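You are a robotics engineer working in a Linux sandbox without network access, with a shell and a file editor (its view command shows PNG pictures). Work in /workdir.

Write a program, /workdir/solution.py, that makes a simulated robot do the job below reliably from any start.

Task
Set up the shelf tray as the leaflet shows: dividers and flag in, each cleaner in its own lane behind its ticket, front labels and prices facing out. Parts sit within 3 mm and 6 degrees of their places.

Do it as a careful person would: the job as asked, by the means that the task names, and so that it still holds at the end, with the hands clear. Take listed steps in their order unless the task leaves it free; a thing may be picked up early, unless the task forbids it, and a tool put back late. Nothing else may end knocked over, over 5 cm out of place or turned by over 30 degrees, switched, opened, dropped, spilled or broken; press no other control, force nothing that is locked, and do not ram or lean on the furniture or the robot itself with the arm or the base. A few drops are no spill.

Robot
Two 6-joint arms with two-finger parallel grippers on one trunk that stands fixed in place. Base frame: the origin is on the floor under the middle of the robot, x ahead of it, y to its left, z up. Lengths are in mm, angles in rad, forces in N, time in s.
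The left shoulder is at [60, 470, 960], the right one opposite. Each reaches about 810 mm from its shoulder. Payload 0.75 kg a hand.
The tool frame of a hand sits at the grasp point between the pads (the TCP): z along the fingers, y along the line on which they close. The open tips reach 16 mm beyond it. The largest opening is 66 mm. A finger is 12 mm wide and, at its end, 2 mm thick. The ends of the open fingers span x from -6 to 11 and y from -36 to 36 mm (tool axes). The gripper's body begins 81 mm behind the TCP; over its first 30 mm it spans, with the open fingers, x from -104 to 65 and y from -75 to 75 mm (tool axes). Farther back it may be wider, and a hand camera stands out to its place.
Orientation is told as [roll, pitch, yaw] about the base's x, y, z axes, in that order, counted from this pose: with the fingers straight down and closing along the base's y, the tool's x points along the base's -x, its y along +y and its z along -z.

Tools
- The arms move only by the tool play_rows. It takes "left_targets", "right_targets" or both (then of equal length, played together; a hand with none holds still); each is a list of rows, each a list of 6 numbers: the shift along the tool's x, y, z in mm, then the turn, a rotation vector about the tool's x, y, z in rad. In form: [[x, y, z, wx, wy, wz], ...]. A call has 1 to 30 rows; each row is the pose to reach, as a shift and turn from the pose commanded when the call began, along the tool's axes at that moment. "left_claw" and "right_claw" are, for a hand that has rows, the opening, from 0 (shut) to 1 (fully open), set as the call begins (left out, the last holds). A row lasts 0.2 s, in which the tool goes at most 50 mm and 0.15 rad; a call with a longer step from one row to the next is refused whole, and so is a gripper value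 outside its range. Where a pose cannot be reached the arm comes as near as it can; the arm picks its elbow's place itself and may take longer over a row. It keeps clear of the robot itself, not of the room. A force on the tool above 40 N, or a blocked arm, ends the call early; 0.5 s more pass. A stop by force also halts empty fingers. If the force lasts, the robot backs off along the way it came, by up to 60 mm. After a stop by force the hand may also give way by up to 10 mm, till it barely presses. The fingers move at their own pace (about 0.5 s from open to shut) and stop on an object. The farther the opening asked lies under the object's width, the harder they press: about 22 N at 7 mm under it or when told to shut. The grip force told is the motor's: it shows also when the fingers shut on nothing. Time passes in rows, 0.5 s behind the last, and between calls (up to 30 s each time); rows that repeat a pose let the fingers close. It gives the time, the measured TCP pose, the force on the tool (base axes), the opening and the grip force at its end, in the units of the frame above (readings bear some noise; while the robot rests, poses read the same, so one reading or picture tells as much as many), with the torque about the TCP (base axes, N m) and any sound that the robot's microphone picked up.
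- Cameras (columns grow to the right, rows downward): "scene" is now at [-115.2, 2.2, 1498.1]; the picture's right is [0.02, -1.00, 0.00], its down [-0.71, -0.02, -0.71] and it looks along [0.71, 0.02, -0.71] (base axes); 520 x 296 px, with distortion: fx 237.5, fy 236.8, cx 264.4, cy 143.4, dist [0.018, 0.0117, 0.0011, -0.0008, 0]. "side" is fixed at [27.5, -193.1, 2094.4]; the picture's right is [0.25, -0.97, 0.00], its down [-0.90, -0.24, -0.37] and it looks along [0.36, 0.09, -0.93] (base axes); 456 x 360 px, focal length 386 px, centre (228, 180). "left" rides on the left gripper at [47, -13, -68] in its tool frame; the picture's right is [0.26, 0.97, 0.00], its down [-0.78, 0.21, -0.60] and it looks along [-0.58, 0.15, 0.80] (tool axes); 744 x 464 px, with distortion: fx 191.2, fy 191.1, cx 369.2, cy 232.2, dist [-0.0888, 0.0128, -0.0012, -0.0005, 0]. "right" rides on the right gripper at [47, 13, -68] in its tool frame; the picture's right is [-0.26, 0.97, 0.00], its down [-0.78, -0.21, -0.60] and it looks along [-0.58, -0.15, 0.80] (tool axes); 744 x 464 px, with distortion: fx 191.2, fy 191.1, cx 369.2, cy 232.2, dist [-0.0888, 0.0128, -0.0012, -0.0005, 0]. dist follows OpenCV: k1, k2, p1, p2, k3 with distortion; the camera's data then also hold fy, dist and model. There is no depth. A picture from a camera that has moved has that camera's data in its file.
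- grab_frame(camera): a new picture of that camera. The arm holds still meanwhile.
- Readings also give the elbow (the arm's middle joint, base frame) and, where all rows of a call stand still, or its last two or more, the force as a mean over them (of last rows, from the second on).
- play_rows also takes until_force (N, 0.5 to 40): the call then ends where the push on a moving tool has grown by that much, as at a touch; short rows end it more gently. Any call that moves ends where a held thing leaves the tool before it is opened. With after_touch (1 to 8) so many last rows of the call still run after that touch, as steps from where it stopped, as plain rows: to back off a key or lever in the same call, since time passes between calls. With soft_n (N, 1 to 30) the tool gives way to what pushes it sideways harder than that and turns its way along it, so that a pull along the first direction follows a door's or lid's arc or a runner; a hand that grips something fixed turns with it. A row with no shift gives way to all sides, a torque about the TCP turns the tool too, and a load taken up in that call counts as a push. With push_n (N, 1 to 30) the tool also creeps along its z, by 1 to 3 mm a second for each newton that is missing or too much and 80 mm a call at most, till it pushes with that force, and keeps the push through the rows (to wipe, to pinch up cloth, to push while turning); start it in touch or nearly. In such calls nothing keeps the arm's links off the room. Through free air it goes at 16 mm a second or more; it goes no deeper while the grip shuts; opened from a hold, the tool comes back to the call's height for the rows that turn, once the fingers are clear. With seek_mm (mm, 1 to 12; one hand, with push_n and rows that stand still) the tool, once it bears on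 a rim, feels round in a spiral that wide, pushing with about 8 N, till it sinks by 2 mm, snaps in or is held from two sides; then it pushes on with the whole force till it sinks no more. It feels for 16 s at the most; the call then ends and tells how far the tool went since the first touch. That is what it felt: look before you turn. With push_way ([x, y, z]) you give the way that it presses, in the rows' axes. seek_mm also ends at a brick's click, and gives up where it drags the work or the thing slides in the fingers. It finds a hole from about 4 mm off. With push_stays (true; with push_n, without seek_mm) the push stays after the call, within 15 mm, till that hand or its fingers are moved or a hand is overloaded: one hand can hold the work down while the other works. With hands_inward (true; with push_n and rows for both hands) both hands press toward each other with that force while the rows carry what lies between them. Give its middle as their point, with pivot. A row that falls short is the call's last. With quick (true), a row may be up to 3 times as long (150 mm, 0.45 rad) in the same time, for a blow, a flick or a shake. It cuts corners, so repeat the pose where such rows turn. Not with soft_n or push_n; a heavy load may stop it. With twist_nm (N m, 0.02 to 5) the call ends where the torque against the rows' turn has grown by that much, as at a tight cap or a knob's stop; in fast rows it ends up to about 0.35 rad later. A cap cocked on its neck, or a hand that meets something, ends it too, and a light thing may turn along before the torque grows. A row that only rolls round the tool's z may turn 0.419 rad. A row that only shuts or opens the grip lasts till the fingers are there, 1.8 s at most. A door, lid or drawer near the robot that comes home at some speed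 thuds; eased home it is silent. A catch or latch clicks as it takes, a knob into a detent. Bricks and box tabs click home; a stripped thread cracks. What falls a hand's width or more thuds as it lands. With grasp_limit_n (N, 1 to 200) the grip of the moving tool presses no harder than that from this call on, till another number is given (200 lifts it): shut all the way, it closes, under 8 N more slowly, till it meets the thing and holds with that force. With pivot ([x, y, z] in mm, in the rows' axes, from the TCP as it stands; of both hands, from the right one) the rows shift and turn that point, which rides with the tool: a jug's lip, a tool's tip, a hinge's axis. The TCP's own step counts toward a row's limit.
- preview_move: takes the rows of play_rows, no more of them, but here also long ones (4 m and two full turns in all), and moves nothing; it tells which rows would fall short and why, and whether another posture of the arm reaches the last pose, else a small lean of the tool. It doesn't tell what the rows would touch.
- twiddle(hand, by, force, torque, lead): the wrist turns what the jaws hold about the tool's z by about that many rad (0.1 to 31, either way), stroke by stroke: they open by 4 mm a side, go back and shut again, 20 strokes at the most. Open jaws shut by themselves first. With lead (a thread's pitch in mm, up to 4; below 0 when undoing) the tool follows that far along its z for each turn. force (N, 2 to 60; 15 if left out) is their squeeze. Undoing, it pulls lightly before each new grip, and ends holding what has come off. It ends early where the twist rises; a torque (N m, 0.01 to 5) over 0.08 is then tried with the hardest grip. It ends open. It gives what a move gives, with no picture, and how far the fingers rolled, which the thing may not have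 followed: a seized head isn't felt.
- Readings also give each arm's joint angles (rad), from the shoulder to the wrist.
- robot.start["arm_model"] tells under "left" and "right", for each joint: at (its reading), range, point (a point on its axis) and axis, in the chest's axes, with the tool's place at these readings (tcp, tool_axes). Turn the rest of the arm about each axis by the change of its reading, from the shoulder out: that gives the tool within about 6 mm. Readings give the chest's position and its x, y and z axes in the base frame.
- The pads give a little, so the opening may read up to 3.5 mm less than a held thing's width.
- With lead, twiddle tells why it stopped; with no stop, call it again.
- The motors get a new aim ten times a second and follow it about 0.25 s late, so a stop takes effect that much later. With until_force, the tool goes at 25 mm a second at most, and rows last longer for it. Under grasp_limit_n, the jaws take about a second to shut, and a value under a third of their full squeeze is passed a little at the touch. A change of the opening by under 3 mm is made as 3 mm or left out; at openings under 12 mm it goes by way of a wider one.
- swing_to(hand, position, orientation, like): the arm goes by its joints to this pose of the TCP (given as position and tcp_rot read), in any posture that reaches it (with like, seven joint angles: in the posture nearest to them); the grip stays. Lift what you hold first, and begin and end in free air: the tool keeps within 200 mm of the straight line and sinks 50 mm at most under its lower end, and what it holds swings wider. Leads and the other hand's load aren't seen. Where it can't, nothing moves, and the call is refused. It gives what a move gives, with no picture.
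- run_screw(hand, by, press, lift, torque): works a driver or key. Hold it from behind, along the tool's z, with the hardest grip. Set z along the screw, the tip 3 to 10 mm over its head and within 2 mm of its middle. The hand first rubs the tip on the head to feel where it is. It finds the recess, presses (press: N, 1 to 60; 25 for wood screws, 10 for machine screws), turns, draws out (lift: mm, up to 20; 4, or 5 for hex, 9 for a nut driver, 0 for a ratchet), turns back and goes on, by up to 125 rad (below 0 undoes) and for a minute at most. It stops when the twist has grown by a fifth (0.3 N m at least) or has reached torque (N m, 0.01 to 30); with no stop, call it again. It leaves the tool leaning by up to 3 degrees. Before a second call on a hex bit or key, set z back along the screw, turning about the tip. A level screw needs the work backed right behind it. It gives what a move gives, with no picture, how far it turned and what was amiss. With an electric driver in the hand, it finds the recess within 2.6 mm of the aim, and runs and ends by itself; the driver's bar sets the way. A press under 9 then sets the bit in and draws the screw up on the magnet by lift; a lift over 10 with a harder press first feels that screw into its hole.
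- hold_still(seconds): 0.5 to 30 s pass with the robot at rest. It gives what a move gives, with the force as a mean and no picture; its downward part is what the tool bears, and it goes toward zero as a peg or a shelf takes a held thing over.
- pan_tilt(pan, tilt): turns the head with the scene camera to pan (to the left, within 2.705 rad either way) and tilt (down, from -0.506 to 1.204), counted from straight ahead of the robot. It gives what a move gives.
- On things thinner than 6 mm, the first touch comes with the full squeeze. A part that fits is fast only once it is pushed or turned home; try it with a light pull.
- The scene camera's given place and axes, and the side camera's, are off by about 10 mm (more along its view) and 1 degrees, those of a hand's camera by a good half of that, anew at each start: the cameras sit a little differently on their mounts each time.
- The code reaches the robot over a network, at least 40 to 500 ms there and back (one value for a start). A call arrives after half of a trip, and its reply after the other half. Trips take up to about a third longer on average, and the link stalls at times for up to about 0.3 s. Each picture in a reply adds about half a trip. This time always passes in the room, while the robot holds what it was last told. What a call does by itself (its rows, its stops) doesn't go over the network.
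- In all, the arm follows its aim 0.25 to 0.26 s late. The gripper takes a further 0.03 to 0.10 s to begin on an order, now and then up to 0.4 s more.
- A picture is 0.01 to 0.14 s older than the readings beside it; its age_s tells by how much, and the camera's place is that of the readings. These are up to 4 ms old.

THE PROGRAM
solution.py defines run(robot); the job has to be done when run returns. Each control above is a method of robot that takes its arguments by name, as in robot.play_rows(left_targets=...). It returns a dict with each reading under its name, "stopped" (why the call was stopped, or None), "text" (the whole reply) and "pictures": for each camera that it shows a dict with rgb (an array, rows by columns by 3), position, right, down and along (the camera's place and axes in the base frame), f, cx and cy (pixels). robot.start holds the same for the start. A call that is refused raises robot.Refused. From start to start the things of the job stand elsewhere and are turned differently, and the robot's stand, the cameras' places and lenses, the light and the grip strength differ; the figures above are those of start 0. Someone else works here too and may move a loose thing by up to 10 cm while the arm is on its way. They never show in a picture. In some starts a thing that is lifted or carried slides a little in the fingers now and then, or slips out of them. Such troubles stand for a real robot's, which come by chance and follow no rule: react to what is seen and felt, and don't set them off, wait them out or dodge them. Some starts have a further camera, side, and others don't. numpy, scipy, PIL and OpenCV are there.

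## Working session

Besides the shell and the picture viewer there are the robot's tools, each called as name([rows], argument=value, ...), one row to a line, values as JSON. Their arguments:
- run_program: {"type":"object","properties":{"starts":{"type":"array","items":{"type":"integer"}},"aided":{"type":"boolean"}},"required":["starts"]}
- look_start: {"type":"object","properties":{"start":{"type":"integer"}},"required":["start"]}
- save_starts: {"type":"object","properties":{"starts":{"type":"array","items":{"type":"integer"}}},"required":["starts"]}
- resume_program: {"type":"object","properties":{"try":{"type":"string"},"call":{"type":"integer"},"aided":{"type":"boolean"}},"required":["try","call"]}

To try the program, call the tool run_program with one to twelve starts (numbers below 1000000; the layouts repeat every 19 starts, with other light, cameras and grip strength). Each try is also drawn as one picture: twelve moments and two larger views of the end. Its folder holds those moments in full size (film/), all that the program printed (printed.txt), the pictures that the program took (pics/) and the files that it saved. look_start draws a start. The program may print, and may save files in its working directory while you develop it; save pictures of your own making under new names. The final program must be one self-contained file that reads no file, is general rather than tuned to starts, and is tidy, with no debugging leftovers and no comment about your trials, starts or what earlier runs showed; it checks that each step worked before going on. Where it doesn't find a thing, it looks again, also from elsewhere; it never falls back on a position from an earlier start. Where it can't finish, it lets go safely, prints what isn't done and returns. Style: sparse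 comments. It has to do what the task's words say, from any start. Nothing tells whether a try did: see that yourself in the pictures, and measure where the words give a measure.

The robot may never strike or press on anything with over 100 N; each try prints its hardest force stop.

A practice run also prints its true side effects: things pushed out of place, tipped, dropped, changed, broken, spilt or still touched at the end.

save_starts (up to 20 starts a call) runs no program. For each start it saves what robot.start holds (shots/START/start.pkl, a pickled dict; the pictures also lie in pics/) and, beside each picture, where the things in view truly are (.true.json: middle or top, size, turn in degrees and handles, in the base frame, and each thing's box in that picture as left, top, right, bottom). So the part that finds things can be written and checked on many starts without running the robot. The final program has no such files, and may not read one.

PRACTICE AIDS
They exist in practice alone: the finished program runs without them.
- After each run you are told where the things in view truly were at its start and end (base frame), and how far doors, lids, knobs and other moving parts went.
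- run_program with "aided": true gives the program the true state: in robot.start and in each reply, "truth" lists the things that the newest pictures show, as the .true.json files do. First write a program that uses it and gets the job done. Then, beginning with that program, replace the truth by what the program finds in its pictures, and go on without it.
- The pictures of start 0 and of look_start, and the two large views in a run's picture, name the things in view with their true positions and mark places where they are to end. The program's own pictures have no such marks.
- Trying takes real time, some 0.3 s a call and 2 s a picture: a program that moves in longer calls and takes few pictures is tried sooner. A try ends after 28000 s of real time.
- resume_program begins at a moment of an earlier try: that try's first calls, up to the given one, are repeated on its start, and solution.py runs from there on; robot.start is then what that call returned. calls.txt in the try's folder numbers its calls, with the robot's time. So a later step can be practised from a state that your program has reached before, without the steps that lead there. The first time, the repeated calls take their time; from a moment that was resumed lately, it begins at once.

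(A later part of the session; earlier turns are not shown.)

```bash
cd /workdir && cat src/g_*.py src/h_*.py
```

```text
# ---------------------------------------------------------------- arms

OPEN, PINCH, WANDER, SEATED = 66., np.array([3.5, 0, 8]), spread(.8, .25), spread((.3, .3, .1), .4)
DROOP, DRAG = rad([0, 1.21, .95, 2.3, .77, 0]), rad([0, .7, .44, .7, .34, 0])
FINGERS, HAND = {s: Shape(finger_pieces(s)) for s in (-1, 1)}, Shape(hand_pieces())
INSET = 7
FINGER_SKIN, HAND_CORE = {s: shape.skin(9) for s, shape in FINGERS.items()}, Shape(hand_pieces(INSET)).skin(13)
BALLS = np.array([(0, 0, -5, 38), (0, 35, -45, 35), (0, -35, -45, 35), (0, 50, -93, 42), (0, -50, -93, 42),
                  (45, 0, -85, 35), (-70, 0, -108, 48), (0, 0, -150, 45)], float)


class Stuck(Exception):
    """The job cannot go on."""


class Slipped(Exception):
    """A held thing has left the fingers."""


def reading(reply, side):
    roll, pitch, yaw = reply[side + '_tcp_rot']
    return frame(reply[side + '_position'], turn(2, yaw) @ turn(1, pitch) @ turn(0, roll) @ DOWN)


def finger_skin(gap):
    return np.vstack([P + (0, s * gap / 2, 0) for s, P in FINGER_SKIN.items()])


def strides(T):
    """Length of each step of a path of poses, with a turn counted at 300 mm a radian."""
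    D = np.diff(T, axis=-3)
    return np.maximum(norm(D[..., :3, 3]), 212 * np.sqrt((D[..., :3, :3] ** 2).sum((-1, -2))))


class Arm(Node):
    """The true tool frame: the motors' reading with offsets of the joints and the tool, and a wander that fades."""

    def __init__(self, belief, robot, side):
        errors = np.r_[rad([1.3, 1.1, 1.1, 2.5, 1.6, 3]), spread((2, 2, 2.5), .3), WANDER]
        super().__init__(belief, None, np.zeros(18), errors)
        self.robot, self.side, self.held, self.calibrated, self.memo = robot, side, None, False, (None, None, None)
        self.note(robot.start)
        self.aim, self.bias, self.twin = self.q, np.zeros(6), None
        mount = inv(reading(robot.start, side)) @ told_pose(robot.start['pictures'][side])
        self.camera = Node(belief, self, mount, spread((5, 4.5, 10), .5))

    def note(self, reply):
        self.bow, self.gap = -1 if reply[self.side + '_joint angles'][5] < 0 else 1, reply[self.side + '_finger_gap']
        self.q, self.reply = joints(self.side, reading(reply, self.side), self.bow), reply

    def rest(self):
        """Commands a pose that holds the arm where it is now, so that later rows start from a known one."""
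        self.aim, aim = self.q, self.q + self.lag(self.q[None])[0][0]
        T = chain(self.side, aim)[-1]
        R = T[:3, :3] @ DOWN
        orientation = np.arctan2([R[2, 1], -R[2, 0], R[1, 0]], [R[2, 2], norm(R[:2, 0]), R[0, 0]])
        with contextlib.suppress(self.robot.Refused):
            self.note(self.robot.swing_to(hand=self.side, position=T[:3, 3].tolist(), orientation=orientation.tolist(),
                                          like=[float(angle) for angle in self.reply[self.side + '_joint angles']]))
            self.aim = aim

    def offset(self):
        return step(self.state[6:12] + self.state[12:])

    def tool(self, q):
        return chain(self.side, q + self.state[:6])[-1] @ self.offset()

    def angles(self, T, bow=None):
        return joints(self.side, T @ inv(self.offset()), self.bow if bow is None else bow) - self.state[:6]

    def pose(self):
        if self.memo[0] is not self.state or self.memo[1] is not self.q:
            self.memo = self.state, self.q, self.tool(self.q)
        return self.memo[2]

    def jacobian(self):
        J, own = np.zeros((6, len(self.belief.P))), adjoint(self.pose())
        screws = [adjoint(T)[:, 3 + axis] for T, axis in zip(chain(self.side, self.q + self.state[:6]), AXES)]
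        J[:, self.part] = np.hstack([np.transpose(screws), own, own])
        return J

    def nudge(self, x):
        self.state = self.state + x

    def fade(self, travel):
        keep, i = np.exp(-travel / 300), np.arange(self.part.stop - 6, self.part.stop)
        P = self.belief.P
        P[i] *= keep
        P[:, i] *= keep
        P[i, i] += (1 - keep ** 2) * WANDER ** 2
        self.state = self.state * np.r_[np.ones(12), np.full(6, keep)]

    def balls(self, q):
        """Centres and radii of balls that cover the arm and what it holds."""
        frames, own = chain(self.side, q + self.state[:6]), BALLS
        if self.held:
            own = np.vstack([own, np.c_[put(self.held.state, self.held.balls[:, :3]), self.held.balls[:, 3]]])
        links = [put(frames[k], np.outer(np.linspace(.2, 1, 5), LINKS[k])) for k in (2, 1)]
        return np.concatenate([put(frames[-1], own[:, :3])] + links, -2), np.r_[own[:, 3], np.full(10, 45.)]

    def spacing(self, Q, others):
        """How far the arm in the postures Q is from some sets of balls."""
        centres, radii = self.balls(Q)
        return np.min([(norm(centres[..., None, :] - there) - radii[:, None] - size).min((-1, -2))
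                       for there, size in others], 0)

    def fingers(self, parent, T):
        return [Body(None, 'finger', shape, parent, T @ frame((0, s * self.gap / 2, 0)))
                for s, shape in FINGERS.items()]

    def send(self, aims, **options):
        start = inv(chain(self.side, self.aim)[-1])
        options[self.side + '_targets'] = [unstep(start @ T).tolist() for T in chain(self.side, aims)[-1]]
        reply = self.robot.play_rows(**options)
        self.note(reply)
        self.twin.note(reply)
        whole = not reply['stopped'] and not any('out of reach' in key for key in reply)
        self.aim = aims[-1]
        if not whole:
            self.rest()
        if any(arm.held and arm.gap < .45 * arm.held.width for arm in (self, self.twin)):
            raise Slipped
        return whole

    def grip(self, opening):
        """Moves the fingers, with the joints aimed where their friction holds them best."""
        self.send(np.tile(self.q + self.lag(self.q[None])[0], (3, 1)), **{self.side + '_claw': float(opening) / OPEN})

    def lag(self, Q):
        """Middle and half width of the band in which weight and friction let each joint trail its aim."""
        frames, masses = chain(self.side, Q), {2: .8, 3: .6, 6: 1.45 if self.held and self.held.kind == 'bottle' else 1}
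        load = np.transpose([sum(m * (np.cross(UP, frames[k][:, :3, 3] - T[:, :3, 3]) * T[:, :3, axis]).sum(1)
                                 for k, m in masses.items() if k > j)
                             for j, (T, axis) in enumerate(zip(frames, AXES))]) / 1000
        return self.bias - DROOP * load, rad(.14) + DRAG * np.abs(load)

    def follow(self, Q, speed, touching=False, **options):
        """Follows closely spaced joint angles at speeds in mm a row, leading each joint by its lag."""
        Q, aims = np.vstack([self.q, Q]), [self.aim]
        middle, half = self.lag(Q)
        side = np.clip((self.aim - self.q - middle[0]) / half[0], -1, 1)
        for k in range(1, len(Q)):
            side = np.clip(side + 25 * (Q[k] - Q[k - 1]) / half[k], -1, 1)
            aims.append(Q[k] + middle[k] + side * half[k])
        run = np.r_[0, np.cumsum(strides(chain(self.side, np.array(aims))[-1]) / speed + 1e-6)]
        calls = int(run[-1] / 23) + 1
        n = int(run[-1] / calls) + 3
        pace = np.cumsum(np.minimum(np.minimum(np.arange(1, n + 1), np.arange(n, 0, -1)), 3))
        whole = True
        for call in range(calls):
            waits = np.ones(0 if call < calls - 1 else 4 if np.max(speed) > 13 else 1)
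            at = (call + np.r_[pace / pace[-1], waits]) * run[-1] / calls
            whole = whole and self.send(np.transpose([np.interp(at, run, a) for a in np.transpose(aims)]), **options)
        self.fade(strides(self.tool(Q)).sum() + 4)
        if whole and not touching:
            self.bias = self.bias + .15 * (np.abs(side) > .99) * np.clip(Q[-1] - self.q, -.01, .01)
        return whole

    def line(self, start, end, n):
        d = unstep(inv(start) @ end)
        return self.angles(np.array([start @ step(d * t) for t in np.arange(1, n + 1) / n]))

    def glide(self, T, speed=8, touching=False):
        """Moves the tool straight to T, or as far as the joints allow."""
        Q = self.line(self.pose(), T, int(strides(np.array([self.pose(), T]))[0] / 3) + 6)
        steps = np.abs(np.diff(np.vstack([self.q, Q]), axis=0)).max(1)
        fine = np.cumprod((slack(Q) > -.08) & (steps < .3)).astype(bool)
        return bool(fine.any()) and self.follow(Q[fine], speed, touching) and fine.all()


# ---------------------------------------------------------------- routes

class Room:
    """Distance to the nearest thing, up to 60 mm, on a grid. Each thing counts as solid down to the table."""
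    CELL, LOW, SIZE = 4., np.array([100., -840, TABLE_Z]), np.array([170, 420, 100])

    def __init__(self, bodies):
        height = np.zeros(self.SIZE[:2], np.float32)
        hulls = [(put(body.pose(), P) - self.LOW) / self.CELL for body in bodies for P in body.shape.hulls]
        for P in sorted(hulls, key=lambda P: P[:, 2].max()):
            outline = cv2.convexHull(np.rint(P[:, 1::-1] * 16).astype(np.int32))
            cv2.fillConvexPoly(height, outline, float(P[:, 2].max()), cv2.LINE_8, 4)
        layers = [(height < level - .3).astype(np.uint8) for level in range(self.SIZE[2])]
        flat = np.array([np.minimum(cv2.distanceTransform(free, cv2.DIST_L2, 3), 15) ** 2
                         for free in layers], np.uint8).reshape(self.SIZE[2], -1)
        self.squares = flat.copy()
        for k in range(1, 15):
            np.minimum(self.squares[k:], np.minimum(flat[:-k], 255 - k * k) + np.uint8(k * k), out=self.squares[k:])

    def gaps(self, P):
        i = np.clip(((P - self.LOW) / self.CELL + .5).astype(np.int32), 0, self.SIZE - 1)
        return self.squares[i[..., 2], i[..., 0] * self.SIZE[1] + i[..., 1]]

    def clearance(self, arm, Q, points):
        """How far an arm in the postures Q, with the given points on its tool, is from things."""
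        T = arm.tool(Q)
        groups = (put(T, HAND_CORE), INSET), (put(T, points), 0), (arm.balls(Q)[0][..., -10:-5, :], 30)
        return np.min([np.sqrt(self.gaps(P).min(-1), dtype=float) * self.CELL - radius for P, radius in groups], 0)


def level(arm, Q):
    """Postures with the same wrist points in which the held thing is upright."""
    T = arm.tool(Q)
    up = T[..., :3, :3] @ arm.held.state[:3, 2]
    axis, cos = np.cross(up, UP), up[..., 2]
    K = np.cross(np.eye(3), axis[..., None, :])
    R = (np.eye(3) + K + K @ K / (1.001 + cos[..., None, None])) @ T[..., :3, :3]
    levelled = arm.angles(frame(T[..., :3, 3] + (R[..., 2] - T[..., :3, 2]) * LINKS[5, 2], R)) - Q
    t = np.linspace(0, 1, Q.shape[-2])[:, None]
    return Q + levelled - (1 - t) * levelled[..., :1, :] - t * levelled[..., -1:, :]


def route(arm, goal, bow, room, points):
    """Joint angles and speeds along a cheap way to a tool pose, with legs up and aside at either end; else None."""
    def margins(Q):
        """Clearance, and whether it is enough: near an end, a little less than at that end will do."""
        T, gap, apart_ = arm.tool(Q), room.clearance(arm, Q, points), arm.spacing(Q, others)
        far = strides(np.stack(np.broadcast_arrays(T[..., None, :, :], arm.tool(ends)), -3))[..., 0]
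        need = np.minimum(np.where(far < graze, tight, np.where(far < 220, np.maximum(tight, .5), 9)).min(-1), 9)
        return np.minimum(gap, apart_ - 10), (gap > need) & (apart_ > nearest)

    def price(Q):
        fine = slack(Q, .2 if bow == arm.bow else 0).min(-1) > min(-.06, slack(arm.q) - .02)
        fine &= np.abs(np.diff(Q, axis=-2)).max((-1, -2)) < .5
        Q = np.nan_to_num(Q)
        gap, enough = margins(Q)
        risk = (np.maximum(32 - gap, 0) / 7) ** 2 + (arm.held.strain(Q) if arm.held else 0)
        cost = (strides(arm.tool(Q)) * (1 + risk[..., 1:])).sum(-1)
        return np.where(fine & enough.all(-1), cost, np.inf)

    def legs(T, bow, at_random):
        back = -unit(unit((T[:3, 3] - SHOULDER[arm.side]) * (1, 1, 0)) + (1, 0, 0))
        moves = [(up * UP, away * back, more * UP) for up, away, more in [
            (0, 0, 0), (25, 0, 0), (60, 0, 0), (110, 0, 0), (180, 0, 0), (0, 70, 0), (0, 140, 0), (25, 70, 0),
            (60, 70, 0), (110, 70, 0), (110, 140, 0), (180, 140, 0), (0, 70, 70), (12, 100, 130), (25, 140, 70),
            (60, 140, 110)]]
        if at_random:
            moves = [(120 * up ** 3 * UP, 200 * away * turn(2, 4 * (way - .5)) @ back, 200 * more * UP)
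                     for up, away, way, more in RNG.random((90, 4))]
        Q = arm.angles(shifted(T, np.clip(np.arange(25)[:, None] / 8 - np.arange(3), 0, 1) @ np.array(moves)), bow)
        cost = price(Q)
        keep = np.flatnonzero(np.isfinite(cost))[:16]
        return Q[keep], cost[keep]

    def across(a, b, n):
        Q = a[:, None] + np.linspace(0, 1, n)[:, None] * (b - a)[:, None]
        return level(arm, Q) if arm.held else Q

    def closely(Q):
        run = np.r_[0, np.cumsum(strides(arm.tool(Q)) + 1e-6)]
        Q = np.transpose([np.interp(np.linspace(0, run[-1], int(run[-1] / 3) + 7), run, q) for q in Q.T])
        gap, enough = margins(Q)
        speeds = np.interp(minimum_filter1d(gap, 15), (6, 36), (12, 24 if arm.held else 36))
        return (Q[1:], speeds[1:]) if enough.all() else None

    ends, others = np.array([arm.q, arm.angles(goal, bow)]), [arm.twin.balls(arm.twin.q)]
    if slack(ends[1]) < -.06 or arm.spacing(ends[1], others) < 5:
        return None
    tight, nearest = room.clearance(arm, ends, points) - 2.5, min(15, arm.spacing(ends, others).min() - 2.5)
    for attempt, graze in enumerate((15, 15, 15, 30, 30, 50)):
        (A, out), (B, home) = legs(arm.pose(), arm.bow, attempt % 3), legs(goal, bow, attempt % 3)
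        i, j = (k.ravel() for k in np.indices((len(A), len(B))))
        bound = out[i] + home[j] + strides(arm.tool(np.stack([A[i, -1], B[j, -1]], 1)))[:, 0]
        best, way = np.inf, None
        for batch in np.array_split(np.argsort(bound), len(bound) // 16 + 1):
            if not len(batch) or bound[batch[0]] > best:
                break
            middles = across(A[i[batch], -1], B[j[batch], -1], 40)
            costs = price(middles) + out[i[batch]] + home[j[batch]]
            for k in np.argsort(costs):
                checked = costs[k] < best and closely(np.vstack([A[i[batch[k]]], middles[k], B[j[batch[k]], ::-1]]))
                if checked:
                    best, way = costs[k], checked
        if way:
            return way
    return None


# ---------------------------------------------------------------- what is known of the room

class Part(Body):
    """A thing that goes into the tray, with the ways to hold it."""

    def __init__(self, belief, kind, name, pieces, points, azimuths, tilts, liked, width, opening, depth):
        super().__init__(belief, name, Shape(pieces))
        self.kind, self.width, self.opening, self.depth, self.skin = kind, width, opening, depth, self.shape.skin(12)
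        self.facing = np.zeros(180)
        rows = [(p, a, t, r) for p in points for a in azimuths for t in tilts for r in (0, 180) if t or not r]
        T = np.array([frame(p, attitude(*rad([a, t, r]))) @ frame(-PINCH) for p, a, t, r in rows])
        cost = np.array([((t - liked) / 25) ** 2 + r / 180 * (.4 if kind == 'bottle' else 2)
                         + norm(np.subtract(p, points[0])) / 25 for p, a, t, r in rows])
        fits = [self.shape.distance(put(G, finger_skin(width + 3)), 9).min() > -1
                and self.shape.distance(put(G, HAND_CORE), 20).min() > INSET + 4 for G in T]
        bows = (1, -1) if kind == 'flag' else (1,)
        self.grasps, self.bows = np.concatenate([T[fits]] * len(bows)), np.repeat(bows, sum(fits))
        self.costs = np.tile(cost[fits], len(bows)) + 2 * (self.bows < 0)
        size = self.shape.high - self.shape.low
        long = size.argmax()
        radius = norm(np.delete(size, long)) / 2
        centres = self.shape.middle + np.outer(np.linspace(-.4, .4, 5) * size[long], np.eye(3)[long])
        self.balls = np.c_[centres, np.full(5, radius)]
        self.foot = box(*zip(self.shape.low[:2], self.shape.high[:2]), (0,), None)[0] * (.15 if kind == 'flag' else 1)

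    def strain(self, Q):
        """Cost of a nearly straight elbow, whose friction under a heavy load reads like a blow."""
        bend = 1. if self.name == 'floor cleaner' else .8 if self.kind == 'bottle' else .6
        return (np.maximum(bend - Q[..., 2], 0) / .1) ** 2

    def away(self, grasps):
        """Where the open hand waits before it takes hold, relative to the grasp."""
        if self.kind == 'flag':
            return -70 * unit(grasps[..., :3, 2] * (1, 1, 0)) + 10 * UP
        return np.broadcast_to(48 * UP, grasps.shape[:-2] + (3,))


def divider(belief):
    return Part(belief, 'divider', 'divider', divider_pieces(), [(0, 0, 48), (-25, 0, 48)], (0, 180),
                (0, 15, 25, 35, 45, 55), 30, 3, 28, BACK_Z - FLOOR_Z)


def ticket(belief):
    return Part(belief, 'ticket', 'ticket', ticket_pieces(WHITE), [(0, y, 36) for y in (0, -8, 8, -16, 16)], (90, -90),
                range(0, 55, 6), 15, 3, 22, FRONT_Z - FLOOR_Z)


def flag(belief):
    return Part(belief, 'flag', 'flag', flag_pieces(), [(0, 0, z) for z in (125, 105, 145, 85)], (0, 90, -90),
                range(40, 91, 5), 65, 9, 40, SOCKET_Z - FLOOR_Z)


def bottle(belief, name):
    low, _, radius, _, y = CLEANERS[name]['cap']
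    return Part(belief, 'bottle', name, bottle_pieces(CLEANERS[name]), [(0, y, low + 8.5)], range(0, 360, 15),
                (0, 20, 35, 48, 60), 15, 2 * radius - 1, 52, 68)


def distance(P, bodies, most):
    gaps = [body.shape.distance(put(inv(body.pose()), P.reshape(-1, 3)), most).reshape(P.shape[:-1]) for body in bodies]
    return np.min(gaps + [np.full(P.shape[:-1], most)], 0)


def barrier(T, x, y, height):
    return Body(None, 'barrier', Shape([box(x, y, (0, height), UNSEEN)]), None, T)


class World:
    def __init__(self, robot):
        self.robot, self.belief = robot, Belief()
        belief = self.belief
        self.left, self.right = self.arms = [Arm(belief, robot, side) for side in ('left', 'right')]
        self.left.twin, self.right.twin = self.right, self.left
        self.head = Node(belief, None, np.eye(4), np.zeros(6))
        self.eye = Node(belief, self.head, np.eye(4), spread((9, 9, 15), 1.1))
        self.lenses = itertools.cycle([Node(belief, None, np.eye(4), np.zeros(6)) for _ in range(8)])
        self.tray, self.holder, self.carton = self.anchors = [Body(belief, name, Shape(pieces)) for name, pieces in (
            ('tray', tray_pieces()), ('holder', holder_pieces()), ('carton', carton_pieces()))]
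        self.floor = {self.tray: FLOOR_Z, self.holder: 8, self.carton: 4}
        self.dividers, self.tickets = [divider(belief) for _ in SLOTS], [ticket(belief) for _ in LANES]
        self.flag, self.bottles = flag(belief), [bottle(belief, name) for name in CLEANERS for _ in range(2)]
        seats = DIVIDER_SEATS + TICKET_SEATS + [(0, 0)]
        for part, (x, y) in zip(self.dividers + self.tickets + [self.flag], seats):
            part.reset(self.holder, frame((x, y, 8)), SEATED)
        self.known, self.barred, self.rooms, self.done = [], [], [], {}

    def group(self, body):
        return [body] + [part for part in self.parts() if part.parent is body]

    def parts(self):
        return self.dividers + self.tickets + [self.flag] + self.bottles

    def faint(self, anchor):
        """Whether an anchor may fail to show: the holder is black, once the dividers are out of it."""
        return anchor is self.holder and all(part.parent is not anchor for part in self.dividers)

    def room(self, without=None):
        bodies = [body for body in self.known + self.barred if body is not without and body.parent not in self.arms]
        corners = np.array([put(body.pose(), [body.shape.low, body.shape.high]) for body in bodies])
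        for listed, then, room in self.rooms:
            if listed == bodies and np.abs(then - corners).max() < 3:
                return room
        self.rooms = [(bodies, corners, Room(bodies))] + self.rooms[:1]
        return self.rooms[0][2]

    def shoot(self, arm=None):
        """A picture whose camera pose stays in the filter for the next few pictures."""
        name = arm.side if arm else 'scene'
        picture = self.robot.grab_frame(camera=name)['pictures'][name]
        if not arm:
            self.head.state = told_pose(picture)
        lens = next(self.lenses)
        lens.reset(arm.camera if arm else self.eye, np.eye(4), spread(.25, .06))
        lens.pass_to(None)
        shot = Shot(picture, lens, self.known)
        shot.raw = picture['rgb']
        for each in self.arms:
            if each is arm:
                shot.hands += each.fingers(lens, inv(each.camera.state))
            else:
                shot.hands += each.fingers(None, each.pose()) + [Body(None, 'hand', HAND, None, each.pose())]
        return shot

    def calibrate(self, arm, shots):
        """Finds the hand camera's mount from the open fingers, which stay put and dark in all pictures."""
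        picture = self.robot.start['pictures'][arm.side]
        shot = Shot({**picture, 'rgb': np.max([picture['rgb']] + [shot.raw for shot in shots], 0)}, arm.camera, [])
        shot.hands = arm.fingers(arm, np.eye(4))
        quality = fit(shot, arm, shot.hands, .55)
        for shot in shots:
            shot.hands[:2] = arm.fingers(shot.camera, inv(arm.camera.state))
        return quality is not None and quality >= .55

    def jump(self, body, slide):
        """Believes that a body has made a sudden move; a held one may have slid down a good way."""
        if body.parent in self.arms:
            x, _, z = body.parent.pose()[2, :3]
            axes = frame(PINCH, turn(1, np.arctan2(x, z)))
            body.state = shifted(body.state, -slide * axes[:3, 2])
            body.loosen(spread((4, .5, 9), (1.5, 8, 1.5)), inv(body.state) @ axes)
        elif body is self.flag:
            body.loosen(spread(.4, (2, 2, 3)), IN_SOCKET)
        else:
            body.loosen(spread((4, 4, 1), (1, 1, 8)) if isinstance(body, Part) else spread((6, 6, 0), (0, 0, 2)))

    def sight(self, shot, body, need=2):
        """How well a body with its load fits a picture; the belief only changes if that is as good as needed."""
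        return fit(shot, body, [part for part in self.group(body) if part in self.known], need)

    def match(self, shots, body):
        """Fits a body, and returns the pictures that bear it out.

        A sudden move is assumed if that explains all the pictures together clearly better.
        """
        def trial(order, slide=None):
            self.belief.restore(before)
            if slide is not None:
                self.jump(body, slide)
            qualities = [self.sight(shot, body, body.need) for shot in order]
            good = [shot for shot, quality in zip(order, qualities) if (quality or 0) >= body.need]
            gain = sum(quality - .7 * body.need for quality in qualities if (quality or 0) >= body.need)
            return gain - (slide is not None) * (.06 + .035 * len(order)), good, self.belief.snapshot(), qualities

        before = self.belief.snapshot()
        trials = [trial(shots)]
        if any(quality is not None and quality < .8 for quality in trials[0][3]):
            trials += [trial(order, 0) for order in (shots, shots[::-1])[:len(shots)]]
        if body.parent in self.arms and len(trials[0][1]) < len(shots):
            trials += [trial(shots, slide) for slide in (20, 40)]
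        _, good, after, _ = max(trials, key=lambda result: result[0])
        self.belief.restore(after)
        if body in self.bottles:
            for shot in good:
                self.face(shot, body)
        return good

    def put_at(self, body, parent, T, shot):
        """Believes that body is near T, as seen in shot; anything but a plate stands upright."""
        if body in self.dividers + self.tickets:
            body.reset(parent, inv(parent.pose()) @ T, spread(6, 10), frame(body.shape.middle))
        else:
            mm, deg = (5, 12) if body in self.bottles else (12, 4)
            body.reset(shot.camera, inv(shot.camera.pose()) @ T, spread((mm, mm, 20), (3, 3, deg)),
                       frame(body.shape.middle))
            body.pass_to(parent)
            body.pin(body.state, spread((1e3, 1e3, .3), (.1, .1, 1e3)))

    def clues(self, body, shot, middle):
        if body in self.bottles:
            return by_colour(*probes(body, [body], np.array([-.1, 0, 1]), 4), 16)
        if body is self.carton:
            groups = [(np.array([(-89.7, y, z) for y in np.linspace(-170, 170, 18) for z in (8, 28)]), CARD, TABLE, 1)]
        else:
            groups = by_colour(*probes(body, self.group(body), shot.camera.pose()[:3, 3] - middle, 5))
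        low, high = body.shape.low - 18, body.shape.high + 18
        around = [(low[0], y, 0) for y in np.linspace(low[1], high[1], 14)]
        around += [(x, y, 0) for x in np.linspace(low[0], 0, 4) for y in (low[1], high[1])]
        return groups + [(np.array(around), TABLE, CARD if body is self.carton else GREY, .5)]

    def spots(self, shots, body, middle, reach):
        """Upright poses round a point at which the colours in the pictures suit a body."""
        small = body in self.bottles
        yaws = rad(np.arange(0, 360, 15) if small else np.arange(-24, 25, 3))
        found = search(shots, self.clues(body, shots[0], middle), middle, reach, yaws, *((3, 6) if small else (5, 16)))
        others = [other.pose()[:2, 3] for other in (self.bottles if small else self.anchors)
                  if other in self.known and other is not body]
        return [T @ upright(0, 0, 0, half) for _, T in found
                if all(norm(T[:2, 3] - p) > (35 if small else 100) for p in others)
                for half in ((0, np.pi) if body.name == 'floor cleaner' else (0,))]

    def lowered(self, part, T):
        """The pose in which a part, let straight down from T, first touches something."""
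        poses = shifted(T, -np.arange(0, T[2, 3] + part.shape.radius - TABLE_Z, 2)[:, None] * UP)
        P = put(poses, part.skin)
        gaps = np.minimum(P[..., 2] - TABLE_Z, distance(P, [body for body in self.known if body is not part], 3))
        return poses[np.argmax(gaps.min(1) < 1)]

    def tumbles(self, part):
        """Poses in which a plate that has dropped where it is believed may have come to rest."""
        long = int(part.kind == 'ticket')
        above = frame(put(part.pose(), (0, 0, 0)) + 100 * UP, part.pose()[:3, :3])
        falls = [above @ frame(aside * np.eye(3)[1 - long], turn(long, lean)) @ frame(-part.shape.middle)
                 for aside in range(-48, 49, 16) for lean in rad(np.arange(-90, 91, 22.5))]
        return [part.pose()] + [self.lowered(part, T) for T in falls]

    def hunt(self, shots, body, parent, poses):
        """Keeps the one of some poses of a body that its outlines in the pictures bear out best."""
        before, former = self.belief.snapshot(), body.parent
        neighbours = [part for part in self.known if part is not body and part not in self.anchors]
        new = [part for part in self.group(body) if part not in self.known]
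        self.known += new
        best, kept = 0, before
        for T in poses:
            self.put_at(body, parent, T, shots[0])
            if max([self.sight(shot, body, body.need) or 0 for shot in shots]) >= body.need:
                score = sum(q - body.need + .12 for q in (self.sight(shot, body) for shot in shots) if q is not None)
                free = not parent or (distance(put(body.pose(), body.skin), neighbours, 3) < 2).mean() < .2
                if score > best and free:
                    best, kept = score, self.belief.snapshot()
            self.belief.restore(before)
            if best > .3 * len(shots):
                break
        self.belief.restore(kept)
        body.parent = parent if best else former
        if not best:
            self.known[:] = [part for part in self.known if part not in new]
        elif body in self.bottles:
            body.facing[:] = 0
            for shot in shots:
                self.face(shot, body)
        return best > 0

    def sure(self, part):
        """Whether the print has shown which way a bottle faces."""
        return lead(part.facing) > 3

    def face(self, shot, part):
        """Turns the believed pose of a bottle to agree with its print, once that is beyond doubt."""
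        evidence = read_label(shot, part)
        vote = maximum_filter1d(evidence, 7, mode='wrap') + .1 * evidence
        part.facing = part.facing + vote * min(lead(vote) / 6, 1)
        part.facing = np.maximum(part.facing - part.facing.max(), -45)
        if not self.sure(part):
            return
        k = (part.facing.argmax() + 90) % 180 - 90
        if abs(k) > 6:
            part.facing, evidence = np.roll(part.facing, -k), np.roll(evidence, -k)
            part.loosen(spread(0, (0, 0, 10)) if part.name == 'bleach' else spread((1, 3, 0), (0, 0, 1)))
            part.state = part.state @ upright(0, 0, 0, rad(2. * k))
        near = np.arange(-8, 9)
        k = near[evidence[near].argmax()]
        if part.name == 'bleach' and abs(k) < 8 and evidence[k] > max(3, .7 * evidence.max()):
            before = part.state
            part.loosen(spread(0, (0, 0, .8)))
            part.pin(before @ upright(0, 0, 0, rad(2. * k)), spread(1e3, (1e3, 1e3, 1 + 18 / evidence[k])))
            part.facing = np.roll(part.facing, -round(heading(inv(before) @ part.state) / rad(2)))
```

```bash
cd /workdir && cat src/i_*.py; cat tmp/exp1.py; cat dev/trace.py | head -120; cat dev/sc.py; head -c 900 tmp/e015.txt
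```

```text
# ---------------------------------------------------------------- planning

HOME = {'left': frame((225, 520, 1210), attitude(rad(10), rad(25))),
        'right': frame((225, -520, 1210), attitude(rad(-10), rad(25)))}
HOP, PATIENCE = 5., 3600.


class Place:
    """A pose on an anchor: a part's goal, or else a stand, which has a cost and needs less care."""

    def __init__(self, anchor, T, cost=0., final=False):
        self.anchor, self.T, self.cost, self.final = anchor, T, cost, final

    def pose(self, height=0., aside=(0, 0)):
        return shifted(self.anchor.pose() @ self.T @ frame((*aside, 0)), height * UP)

    def miss(self, part, height=0):
        """Where the corners of a part's foot, or points above them, are from where they belong."""
        points = part.foot + height * UP
        return put(inv(self.pose()) @ part.pose(), points) - points

    def has(self, part, within):
        T, points = inv(self.pose()) @ part.pose(), np.outer((0, 1), part.shape.middle)
        return (part.parent is self.anchor and norm(put(T, points) - points).max() < within
                and norm(rotvec(T[:3, :3])) < rad(2 * within))


class Planner(World):
    def rise(self, part, anchor):
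        """How far above its place a part is clear of what stands round it."""
        return 48 if anchor is self.carton else part.depth + (10 if part.kind == 'bottle' else 24)

    def effort(self, arm, part, places, grasps, bows):
        """Cost of holding a part at each place by each grasp, and the wrist's roll there."""
        poses = np.array([place.pose() for place in places])
        T = poses[:, None] @ grasps
        rises = np.array([self.rise(part, place.anchor) for place in places])[:, None, None] * UP
        aways = part.away(grasps) @ np.swapaxes(poses[:, :3, :3], 1, 2)
        Q = [arm.angles(shifted(T, d), bows) for d in (0, rises, aways)]
        free = np.min([slack(q) for q in Q], 0)
        free[np.abs(Q[1] - Q[0]).max(-1) > 1.2] = -1
        cost, room = np.full(free.shape, np.inf), self.room(part)
        for row, there, away, spare in zip(cost, Q[0], Q[2], free):
            ok = spare > 0
            postures = np.array([there[ok], away[ok]] if part.kind == 'flag' else [there[ok]])
            gap = room.clearance(arm, postures, finger_skin(part.opening)).min(0)
            cramp = (np.maximum(.35 - spare[ok], 0) / .17) ** 2 + (np.maximum(20 - gap, 0) / 7) ** 2
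            row[ok] = np.where(gap > 3, cramp, np.inf)
        return cost + part.strain(np.nan_to_num(Q[1])), Q[0][..., 5]

    def stands(self, part):
        """Free places where a part can wait for another grasp."""
        others = [body for body in self.known if body is not part]
        if part.kind != 'bottle':
            spots = {'divider': [(0, y) for y in SLOTS], 'ticket': [(POCKET_X, y) for y in LANES]}.get(part.kind, [])
            places = [Place(self.tray, upright(x, y, FLOOR_Z)) for x, y in spots]
            return [place for place in places if all(norm(place.pose()[:3, 3] - body.pose()[:3, 3]) > 20
                                                     for body in others if body is not self.tray)]
        spots = [(self.tray, x, y, FLOOR_Z) for x in (-31, -12) for y in LANES]
        spots += [(self.carton, x, y, 4) for x in (-35, 0) for y in (110, 55, 0, -55, -110)]
        found, skin = [], part.skin[part.skin[:, 2] > 9]
        for anchor, x, y, z in spots:
            places = [Place(anchor, upright(x, y, z, yaw)) for yaw in rad(np.arange(0, 360, 30))]
            gaps = distance(put(np.array([place.pose(8) for place in places]), skin), others, 14).min(1)
            for place, gap in zip(places, gaps):
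                place.cost = ((14 - gap) / 6) ** 2
            found.append([place for place, gap in zip(places, gaps) if gap > 4.5])
        boxed = sorted(found[8:], key=lambda places: -sum(4 - place.cost for place in places))
        return sum(found[:8] + boxed[:2], [])

    def hops(self, part, start, end):
        """Cost of each move from the start places to the end places by each grasp."""
        swing = np.abs(start[1][:, None] - end[1]) * (part.grasps[:, 2, 2] > -.99)
        return np.where(swing < 2.9, start[0][:, None] + end[0] + part.costs + HOP, np.inf)

    def plan(self, part, goal):
        """The arm, the grasp and the place of the next move, and the cost that remains from each place."""
        here = [self.effort(arm, part, [Place(part.parent, part.state)], part.grasps, part.bows) for arm in self.arms]
        for places in ([goal], None):
            places = places or [goal] + self.stands(part)
            there = [self.effort(arm, part, places, part.grasps, part.bows) for arm in self.arms]
            between = np.min([self.hops(part, each, each).min(-1) for each in there], 0)
            left, own = np.r_[0, np.full(len(places) - 1, np.inf)], np.array([place.cost for place in places])
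            for _ in range(3):
                left[1:] = ((between + left).min(1) + own)[1:]
            total = np.array([self.hops(part, a, b)[0] for a, b in zip(here, there)]) + left[:, None]
            if total.min() < 2.4 * HOP:
                break
        if not np.isfinite(total.min()):
            raise Stuck('no grasp reaches both the ' + part.name + ' and its place')
        a, p, g = np.unravel_index(total.argmin(), total.shape)
        return self.arms[a], g, places[p], dict(zip(places, left))

    def choose(self, arm, part, left):
        """The best place for a part as it really sits in the hand, given the cost that remains from each."""
        if len(left) <= 2:
            left.update((place, 2.5 * HOP + place.cost) for place in self.stands(part))
        costs = self.effort(arm, part, list(left), inv(part.state)[None], arm.bow)[0][:, 0]
        return list(left)[np.argmin(costs + np.minimum(list(left.values()), 60))]

    def viewpoint(self, arm, targets, hidden, others, distance, tilt, used, liking):
        """A free tool pose from which the hand camera sees many of the target points; None if there is none."""
        a, t, r, d = (x.ravel() for x in np.meshgrid(np.arange(-120, 121, 15), (5, 20, 35, 50, 65, 80), (0, 180),
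                                                      distance * np.array([.8, 1, 1.25, 1.6, 2.1])))
        R, middle = attitude(rad(a), rad(t), rad(r)), targets.mean(0)
        eyes = middle - d[:, None] * (R @ unit(np.array([-.17, 0, 1])))
        T = frame(eyes - R @ arm.camera.state[:3, 3], R)
        Q = arm.angles(T, 1)
        i = np.flatnonzero((slack(Q) > .1) & (put(T, -LINKS[5])[:, 0] > -60))
        gap = np.minimum(self.room().clearance(arm, Q[i], finger_skin(OPEN)), arm.spacing(Q[i], others) - 10)
        i, gap = i[gap > 22], gap[gap > 22]
        if not len(i):
            return None
        rays = unit(eyes[i, None] - targets)
        lines = targets[:, None] + rays[:, :, None] * np.arange(10, 130, 4.)[:, None]
        clear = self.room(hidden).gaps(lines).min(-1) > 0
        centres, radii = others[0]
        to = centres - targets[:, None]
        along = np.clip(np.einsum('ntk,tbk->ntb', rays, to), 0, d[i, None, None])
        clear &= (norm(to - along[..., None] * rays[:, :, None]) > .6 * radii).all(-1)
        score = (4 * clear.mean(1) - 2 * np.abs(np.log(d[i] / distance)) - ((t[i] - tilt) / 35) ** 2 - r[i] / 150
                 - np.maximum(40 - gap, 0) / 30 - .12 * norm(Q[i] - arm.q) - (a[i] / 130) ** 2 + liking(rad(a[i])))
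        for pose in used:
            score -= 3 * np.exp(-(norm(T[i, :3, 3] - pose[:3, 3]) / 90) ** 2)
        return T[i[score.argmax()]]

# ---- experiment: deliberate drops of plates; two ways to set a bottle down
_rng = np.random.default_rng(int(_time.time() * 1e6) % 2**31)
_insp = Job.inspect
def _insp2(s, arm, part, anchor):
    if anchor is s.holder and part.kind in ('divider', 'ticket') and not hasattr(part, 'dropped'):
        part.dropped = True
        if _rng.random() < .75:
            say(' DROP', part.name, (inv(anchor.pose()) @ part.pose())[:3, 3], _off(anchor.pose(), part.pose())[3:])
            arm.grip(8); arm.grip(0)
    return _insp(s, arm, part, anchor)
Job.inspect = _insp2
_find = Job.find
def _find2(s, part, doubted=False):
    try: _find(s, part, doubted)
    finally:
        if doubted:
            key = part.name.split()[0]; m = put(part.pose(), part.shape.middle)
            t = min([t for t in _S.truth if key in t['name']], key=lambda t: norm(t['centre'] - m), default=None)
            say(' FELL', part.name, 'bel', m, round(np.degrees(lean(part.pose()))), 'true', t and (t['centre'], t['tilt'], t['yaw']))
Job.find = _find2
_bring = Job.bring
def _bring2(s, part, goal):
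    try: _bring(s, part, goal)
    except Stuck as e:
        say(' SKIP', e)
        for arm in s.arms:
            if arm.held: s.let_go(arm)
Job.bring = _bring2
_standA = Job.stand
def _standB(s, arm, part, place):
    if not place.final or _rng.random() < .5:
        say(' VARIANT A'); return _standA(s, arm, part, place)
    say(' VARIANT B'); rise = s.rise(part, place.anchor)
    s.steer(arm, place, rise - 3, 2.5); s.hang(arm, place, rise / 2, speed=12); s.steer(arm, place, 7, 2)
    for k in range(6):
        if k % 2 == 0 and not s.inspect(arm, part, place.anchor): return False
        s.hang(arm, place, -1.2, speed=5, touching=True); miss = place.miss(part)
        if norm(miss[:, :2].mean(0)) < 1.3 + .1 * k: return True
        s.hang(arm, place, 5, speed=5, touching=True)
    return False
Job.stand = _standB
def _work(s):
    s.survey()
    for part, (x, y) in s.steps():
        goal = Place(s.tray, upright(x, y, FLOOR_Z), final=True); s.bring(part, goal); s.done[part] = goal
    s.review()
Job.work = _work


# ================================================================ development trace
import pickle as _pk, time as _time, traceback as _tb
np.set_printoptions(precision=1, suppress=True, linewidth=200)
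_F = open('trace.txt', 'w')
_L = open('log.pkl', 'wb')
def wrap(a):
    return (a + np.pi) % (2 * np.pi) - np.pi


def lean(T):
    return np.arccos(np.clip(T[2, 2], -1, 1))


class _S: n = 0; calls = 0; pics = 0; truth = None; t = 0; job = None; log = []; snaps = []; force = 0
def say(*a): print(f'[{_S.calls} p{_S.pics} {_S.t:.0f}s]', *a, file=_F, flush=True)
class Spy:
    def __init__(s, robot): s.r, s.start, s.Refused = robot, robot.start, robot.Refused; _S.truth = robot.start.get('truth')
    def __getattr__(s, name):
        def call(**a):
            rep = getattr(s.r, name)(**a); _S.calls += 1; _S.t = rep.get('time_s', _S.t)
            if rep.get('truth'): _S.truth = rep['truth']
            _S.last = rep; _S.n += 1
            _pk.dump(('log', (name, a, {k: {c: {x: y for x, y in p.items() if x != 'rgb'} for c, p in v.items()} if k == 'pictures' else v for k, v in rep.items() if k != 'text'})), _L); _L.flush()
            odd = {k: v for k, v in rep.items() if k in ('heard',) or 'reach' in k or k == 'stopped' and v}
            if odd: say('   !!', odd)
            if _S.t > 2700: raise RuntimeError('cap')
            return rep
        return call
def _d(T): z = T[:3, 2]; return f'{T[:3,3].round()} az{np.degrees(np.arctan2(z[1],z[0])):.0f} t{np.degrees(np.arccos(np.clip(-z[2],-1,1))):.0f}{"u" if T[2,0]<1e-6 else "T"}'
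def _off(A, B): d = unstep(inv(A) @ B); return np.r_[d[:3], np.degrees(d[3:])].round(1)
def _true(b):
    key = dict(tray='tray', divider='divider', flag='flag').get(b.name, b.name.split()[0])
    c = [t for t in _S.truth or [] if key in t['name']]
    if not c or b.name in ('holder', 'carton'): return ''
    m = put(b.pose(), b.shape.middle); t = min(c, key=lambda t: norm(t['centre'] - m))
    return f"true-bel {np.r_[t['centre'][:2] - put(b.pose(), b.shape.middle * (0, 0, 1))[:2], t['foot_top_z'][0] - b.pose()[2, 3], np.degrees(wrap(rad(t['yaw'] + 90) - heading(b.pose())))]}"
def _sd(b, o): s = np.sqrt(np.abs(np.diag(b.doubt(o)))); return np.r_[s[:3], np.degrees(s[3:])]
def _snap(j):
    N = j.belief.nodes; ix = lambda n: None if n is None else N.index(n)
    return dict(states=j.belief.save(), P=j.belief.P.astype(np.float32), parents=[ix(n.parent) for n in N], known=[ix(n) for n in j.known], tickets=[ix(n) for n in j.tickets],
                names=[getattr(n, 'name', None) for n in N], arms=[dict(q=a.q, gap=a.gap, bow=a.bow, aim=a.aim, held=ix(a.held), bias=a.bias) for a in j.arms],
                facing=[b.facing.copy() for b in j.bottles], call=_S.calls)
def _wrap(cls, name, after=None, before=None):
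    f = getattr(cls, name)
    def g(s, *a, **k):
        if before: before(s, *a, **k)
        r = f(s, *a, **k)
        if after: after(s, r, *a, **k)
        return r
    setattr(cls, name, g)
def _shot(s, r, arm=None):
    r.n, r.who = _S.pics, arm.side[0].upper() if arm else 'S'; _S.pics += 1
    _pk.dump(('snap', {**_snap(s), 'lens': s.belief.nodes.index(r.camera), 'who': r.who, 'log': _S.n - 1}), _L)
_wrap(World, 'shoot', _shot)
_fit = fit
def fit(shot, node, bodies, need):
    was = inv(shot.camera.pose()) @ node.pose(); q = _fit(shot, node, bodies, need)
    _S.qs.append(f"{getattr(shot,'who','')}{getattr(shot,'n','')}={q if q is None else round(q,2)}")
    if not getattr(_S, 'quiet', 0) and need < 2: say(f"    fit {_S.qs[-1]} {getattr(node,'name','mount')}", 'FAIL' if q is not None and q < need else '', _off(was, inv(shot.camera.pose()) @ node.pose()) if q and q >= need else '')
    return q
_S.qs = []
_restore = Belief.restore
def _rs(s, snap): _S.snaps.append(snap); _restore(s, snap)
Belief.restore = _rs
_snapshot = Belief.snapshot
def _sn(s): r = _snapshot(s); _S.made.append(r); return r
Belief.snapshot = _sn
_S.made = []
_match = World.match
def _m(s, shots, body):
    _S.quiet, _S.qs, _S.snaps, _S.made = 1, [], [], []; was = [inv(x.camera.pose()) @ body.pose() for x in shots]
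    r = _match(s, shots, body); k = [x is _S.snaps[-1] for x in _S.made].index(True) - 1; n = len(shots); _S.quiet = 0
    say('    fit', body.name, ' '.join(_S.qs[:n]), *(['JUMP', ' '.join(_S.qs[k * n:k * n + n])] if k else []), '' if r or all('None' in q for q in _S.qs) else 'FAIL',
        _off(was[-1], inv(shots[-1].camera.pose()) @ body.pose()) if r else '', f'lead {lead(body.facing):.0f}' if body in s.bottles else '')
    _S.snaps, _S.made = [], []
    return r
World.match = _m
def _hb(s, *a, **k): _S.quiet = 1
def _ha(s, r, shots, body, *a, **k): _S.quiet = 0; say('  hunt', body.name, r, body.pose()[:3, 3], round(np.degrees(heading(body.pose()))), 'lean', round(np.degrees(lean(body.pose()))), _true(body))
_wrap(World, 'hunt', _ha, _hb)
_wrap(Job, 'go', lambda s, r, arm, T, *a, **k: say('  go', arm.side, _d(T), 'ok' if r else 'NOGO', _off(T, arm.pose()), 'bow', arm.bow))
_wrap(Job, 'view', lambda s, r, arm, *a, **k: r or say('  NOVIEW'))
_wrap(Job, 'plan', lambda s, r, part, goal: say('PLAN', part.name, r[0].side, _d(part.pose() @ part.grasps[r[1]]), '>', _d(r[2].pose() @ part.grasps[r[1]]), 'goal' if r[2] is goal else f'stand {r[2].anchor.name} {r[2].T[:2,3]}', _true(part), '| tray', _true(s.tray)))
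_wrap(Job, 'pick', lambda s, r, arm, part, *a: say(' pick', r, 'gap', arm.gap))
_wrap(Arm, 'grip', lambda s, r, o: say('   grip', s.side, o, '->', s.gap))
def _ins(s, r, arm, part, anchor):
    p = _S.place = getattr(_S, 'place', None) or Place(anchor, np.eye(4)); say('   inspect', r, 'vs place', _off(p.pose(), part.pose()), 'sd', _sd(part, anchor), 'gap', arm.gap, _true(part), '| tray', _true(s.tray))
_wrap(Job, 'inspect', _ins)
_wrap(Job, 'carry', None, lambda s, arm, part, place, *a: setattr(_S, 'place', place))
_wrap(Job, 'choose', lambda s, r, *a: (setattr(_S, 'place', r), say(' CHOOSE', r.anchor.name, r.T[:2, 3], r.final)))
for _k in ('stand', 'insert'): _wrap(Job, _k, lambda s, r, *a: say(' lower', r))
_wrap(Job, 'hang', lambda s, r, arm, place, h, *a, **k: h < 3 and say('       foot', place.miss(arm.held).mean(0)))
_wrap(Job, 'release', lambda s, r, arm, part, place: say(' RELEASED', part.name, _off(place.pose(), part.pose()), _true(part), '| tray', _true(s.tray)))
_wrap(Job, 'review', lambda s, r: say('REVIEW', [p.name for p in r], '\n'.join([''] + [f'      end {p.name} {_off(g.pose(), p.pose())} {_true(p)}' for p, g in s.done.items()]), '| tray', _true(s.tray)), lambda s: say('REVIEWING'))
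_wrap(Job, 'let_go', None, lambda s, arm: say(' LETGO'))
_wrap(Job, 'find', None, lambda s, part, *a: say(' FIND', part.name))
_wrap(Job, 'recover', None, lambda s, arm, part: say(' SLIPPED', part.name, part.pose()[:3, 3]))
_wrap(Job, 'tour', lambda s, r, *a: say('  tour', bool(r)))
_wrap(Job, 'find_bottles', lambda s, r, *a: (setattr(_S, 'quiet', 0), say('  bottles', r)))
_wrap(Job, 'overview', None, lambda s, *a: say(' OVERVIEW', [b.name for b in a]))
_wrap(Job, 'name_tickets', lambda s, r, shots: say('  tickets', r, [t.state[:2, 3].round() for t in s.tickets]))
def _gl(s, r, T, speed=8, touching=False):
    rep = _S.last
    say('     glide', s.side[0], '' if r else 'SHORT', T[:3, 3], 'miss', s.pose()[:3, 3] - T[:3, 3], _off(T, s.pose())[3:], 'F', np.array(rep.get(s.side + '_wrist_force', [0.])), 'T' * touching)
_wrap(Arm, 'glide', _gl)
_init = Job.__init__
def _new(s, robot): _init(s, robot); _S.job = s
Job.__init__ = _new
_run = run
def run(robot):
    t0 = _time.process_time(); _pk.dump(('start', robot.start), _L)
    try:
        _run(Spy(robot))
    except Exception:
        say(_tb.format_exc()); print(_tb.format_exc()[-600:])
    finally:
        j = _S.job
        say('END cpu', round(_time.process_time() - t0), [(a.side, np.degrees(a.state[:6]), a.state[6:9], a.camera.state[:3, 3], np.degrees(a.bias)) for a in j.arms])
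# sc.py < lines "start: tray x y yaw; 3 dividers; 4 tickets; flag; bathB floorB bleachB toilB toilF bleachF bathF" (x y yaw each)
import sys,numpy as np
L=(121.3,43.2,-43.7,-129.)
N='d1 d2 d3 teal yell purp gree flag bathB flooB bleaB toilB toilF bleaF bathF'.split()
G=np.array([(0,79.2),(0,7.2),(0,-95)]+[(-80.6,y) for y in L]+[(82,0),(20.5,L[1]),(24,L[2]),(30.5,L[3]),(21,L[0]),(-34,L[0]),(-30,L[3]),(-34.5,L[1])])
E=[]
for line in sys.stdin:
    if ':' not in line: continue
    k,r=line.split(':'); X=np.array(r.replace(';',' ').split(),float).reshape(-1,3); t,X=X[0],X[1:]
    a=np.radians(t[2]+90); c=t[:2].copy()
    for it in range(2):
        R=np.array([[np.cos(a),np.sin(a)],[-np.sin(a),np.cos(a)]]); e=(X[:,:2]-c)@R.T-G
        A=[[1.5,0,0],[0,1.5,0],[0,0,60]]; b=[*(1.5*R@(t[:2]-c)),60*(np.radians(t[2]+90)-a)]
        for g,x in zip(G[:7],e[:7]): A+=[[.7,0,-.7*g[1]],[0,.7,.7*g[0]]]; b+=list(.7*x)
        s=np.linalg.lstsq(np.array(A,float),np.array(b),rcond=None)[0]; c=c+R.T@s[:2]; a+=s[2]
    R=np.array([[np.cos(a),np.sin(a)],[-np.sin(a),np.cos(a)]]); e=(X[:,:2]-c)@R.T-G; d=np.linalg.norm(e,axis=1); y=X[:,2]-np.degrees(a)+90; E.append(np.c_[e,y])
    print(k,f'worst {d.max():.1f} mm {np.abs(y).max():.1f} deg',' '.join(f'{n}({x[0]:.1f},{x[1]:.1f};{w:.0f})' for n,x,w in zip(N,e,y) if np.linalg.norm(x)>1.8 or abs(w)>2.5))
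E=np.array(E); print(' '.join(f'{n}({m[0]:.1f},{m[1]:.1f};{m[2]:.1f})' for n,m in zip(N,E.mean(0))))
95: 494 -1 -87; 490 78 -87 494 6 -87 499 -95 -87; 407 116 -87 411 39 -87 416 -49 -87 420 -135 -87; 573 3 -87; 513 44 -87 520 -43 -87 531 -129 -87 509 122 -87 455 120 -86 471 -131 -86 457 41 -87
96: 501 55 -91; 503 134 -91 502 63 -91 501 -40 -91; 422 177 -91 421 99 -91 420 12 -91 420 -73 -91; 584 54 -91; 522 99 -91 525 12 -91 530 -74 -91 523 176 -90 468 177 -90 469 -74 -89 467 99 -89
97: 450 142 -90; 451 222 -90 450 149 -90 450 47 -90; 369 263 -90 370 185 -90 370 98 -90 370 13 -90; 532 142 -91; 469 186 -90 473 98 -90 480 13 -89 471 265 -90 416 263 -90 419 14 -89 415 186 -90
98: 471 -23 -94; 477 56 -94 471 -15 -94 465 -117 -94; 399 104 -94 394 26 -94 388 -61 -94 382 -145 -94; 553 -28 -94; 494 19 -93 492 -67 -94 492 -153 -94 500 97 -93 445 102 -93 432 -148 -98 438 23 -95
99: 506 40 -83; 496 119 -83 504 48 -83 517 -54 -83; 411 152 -83 421 74 -83 431 -12 -83 441 -97 -83; 587 50 -84; 521 86 -8
```

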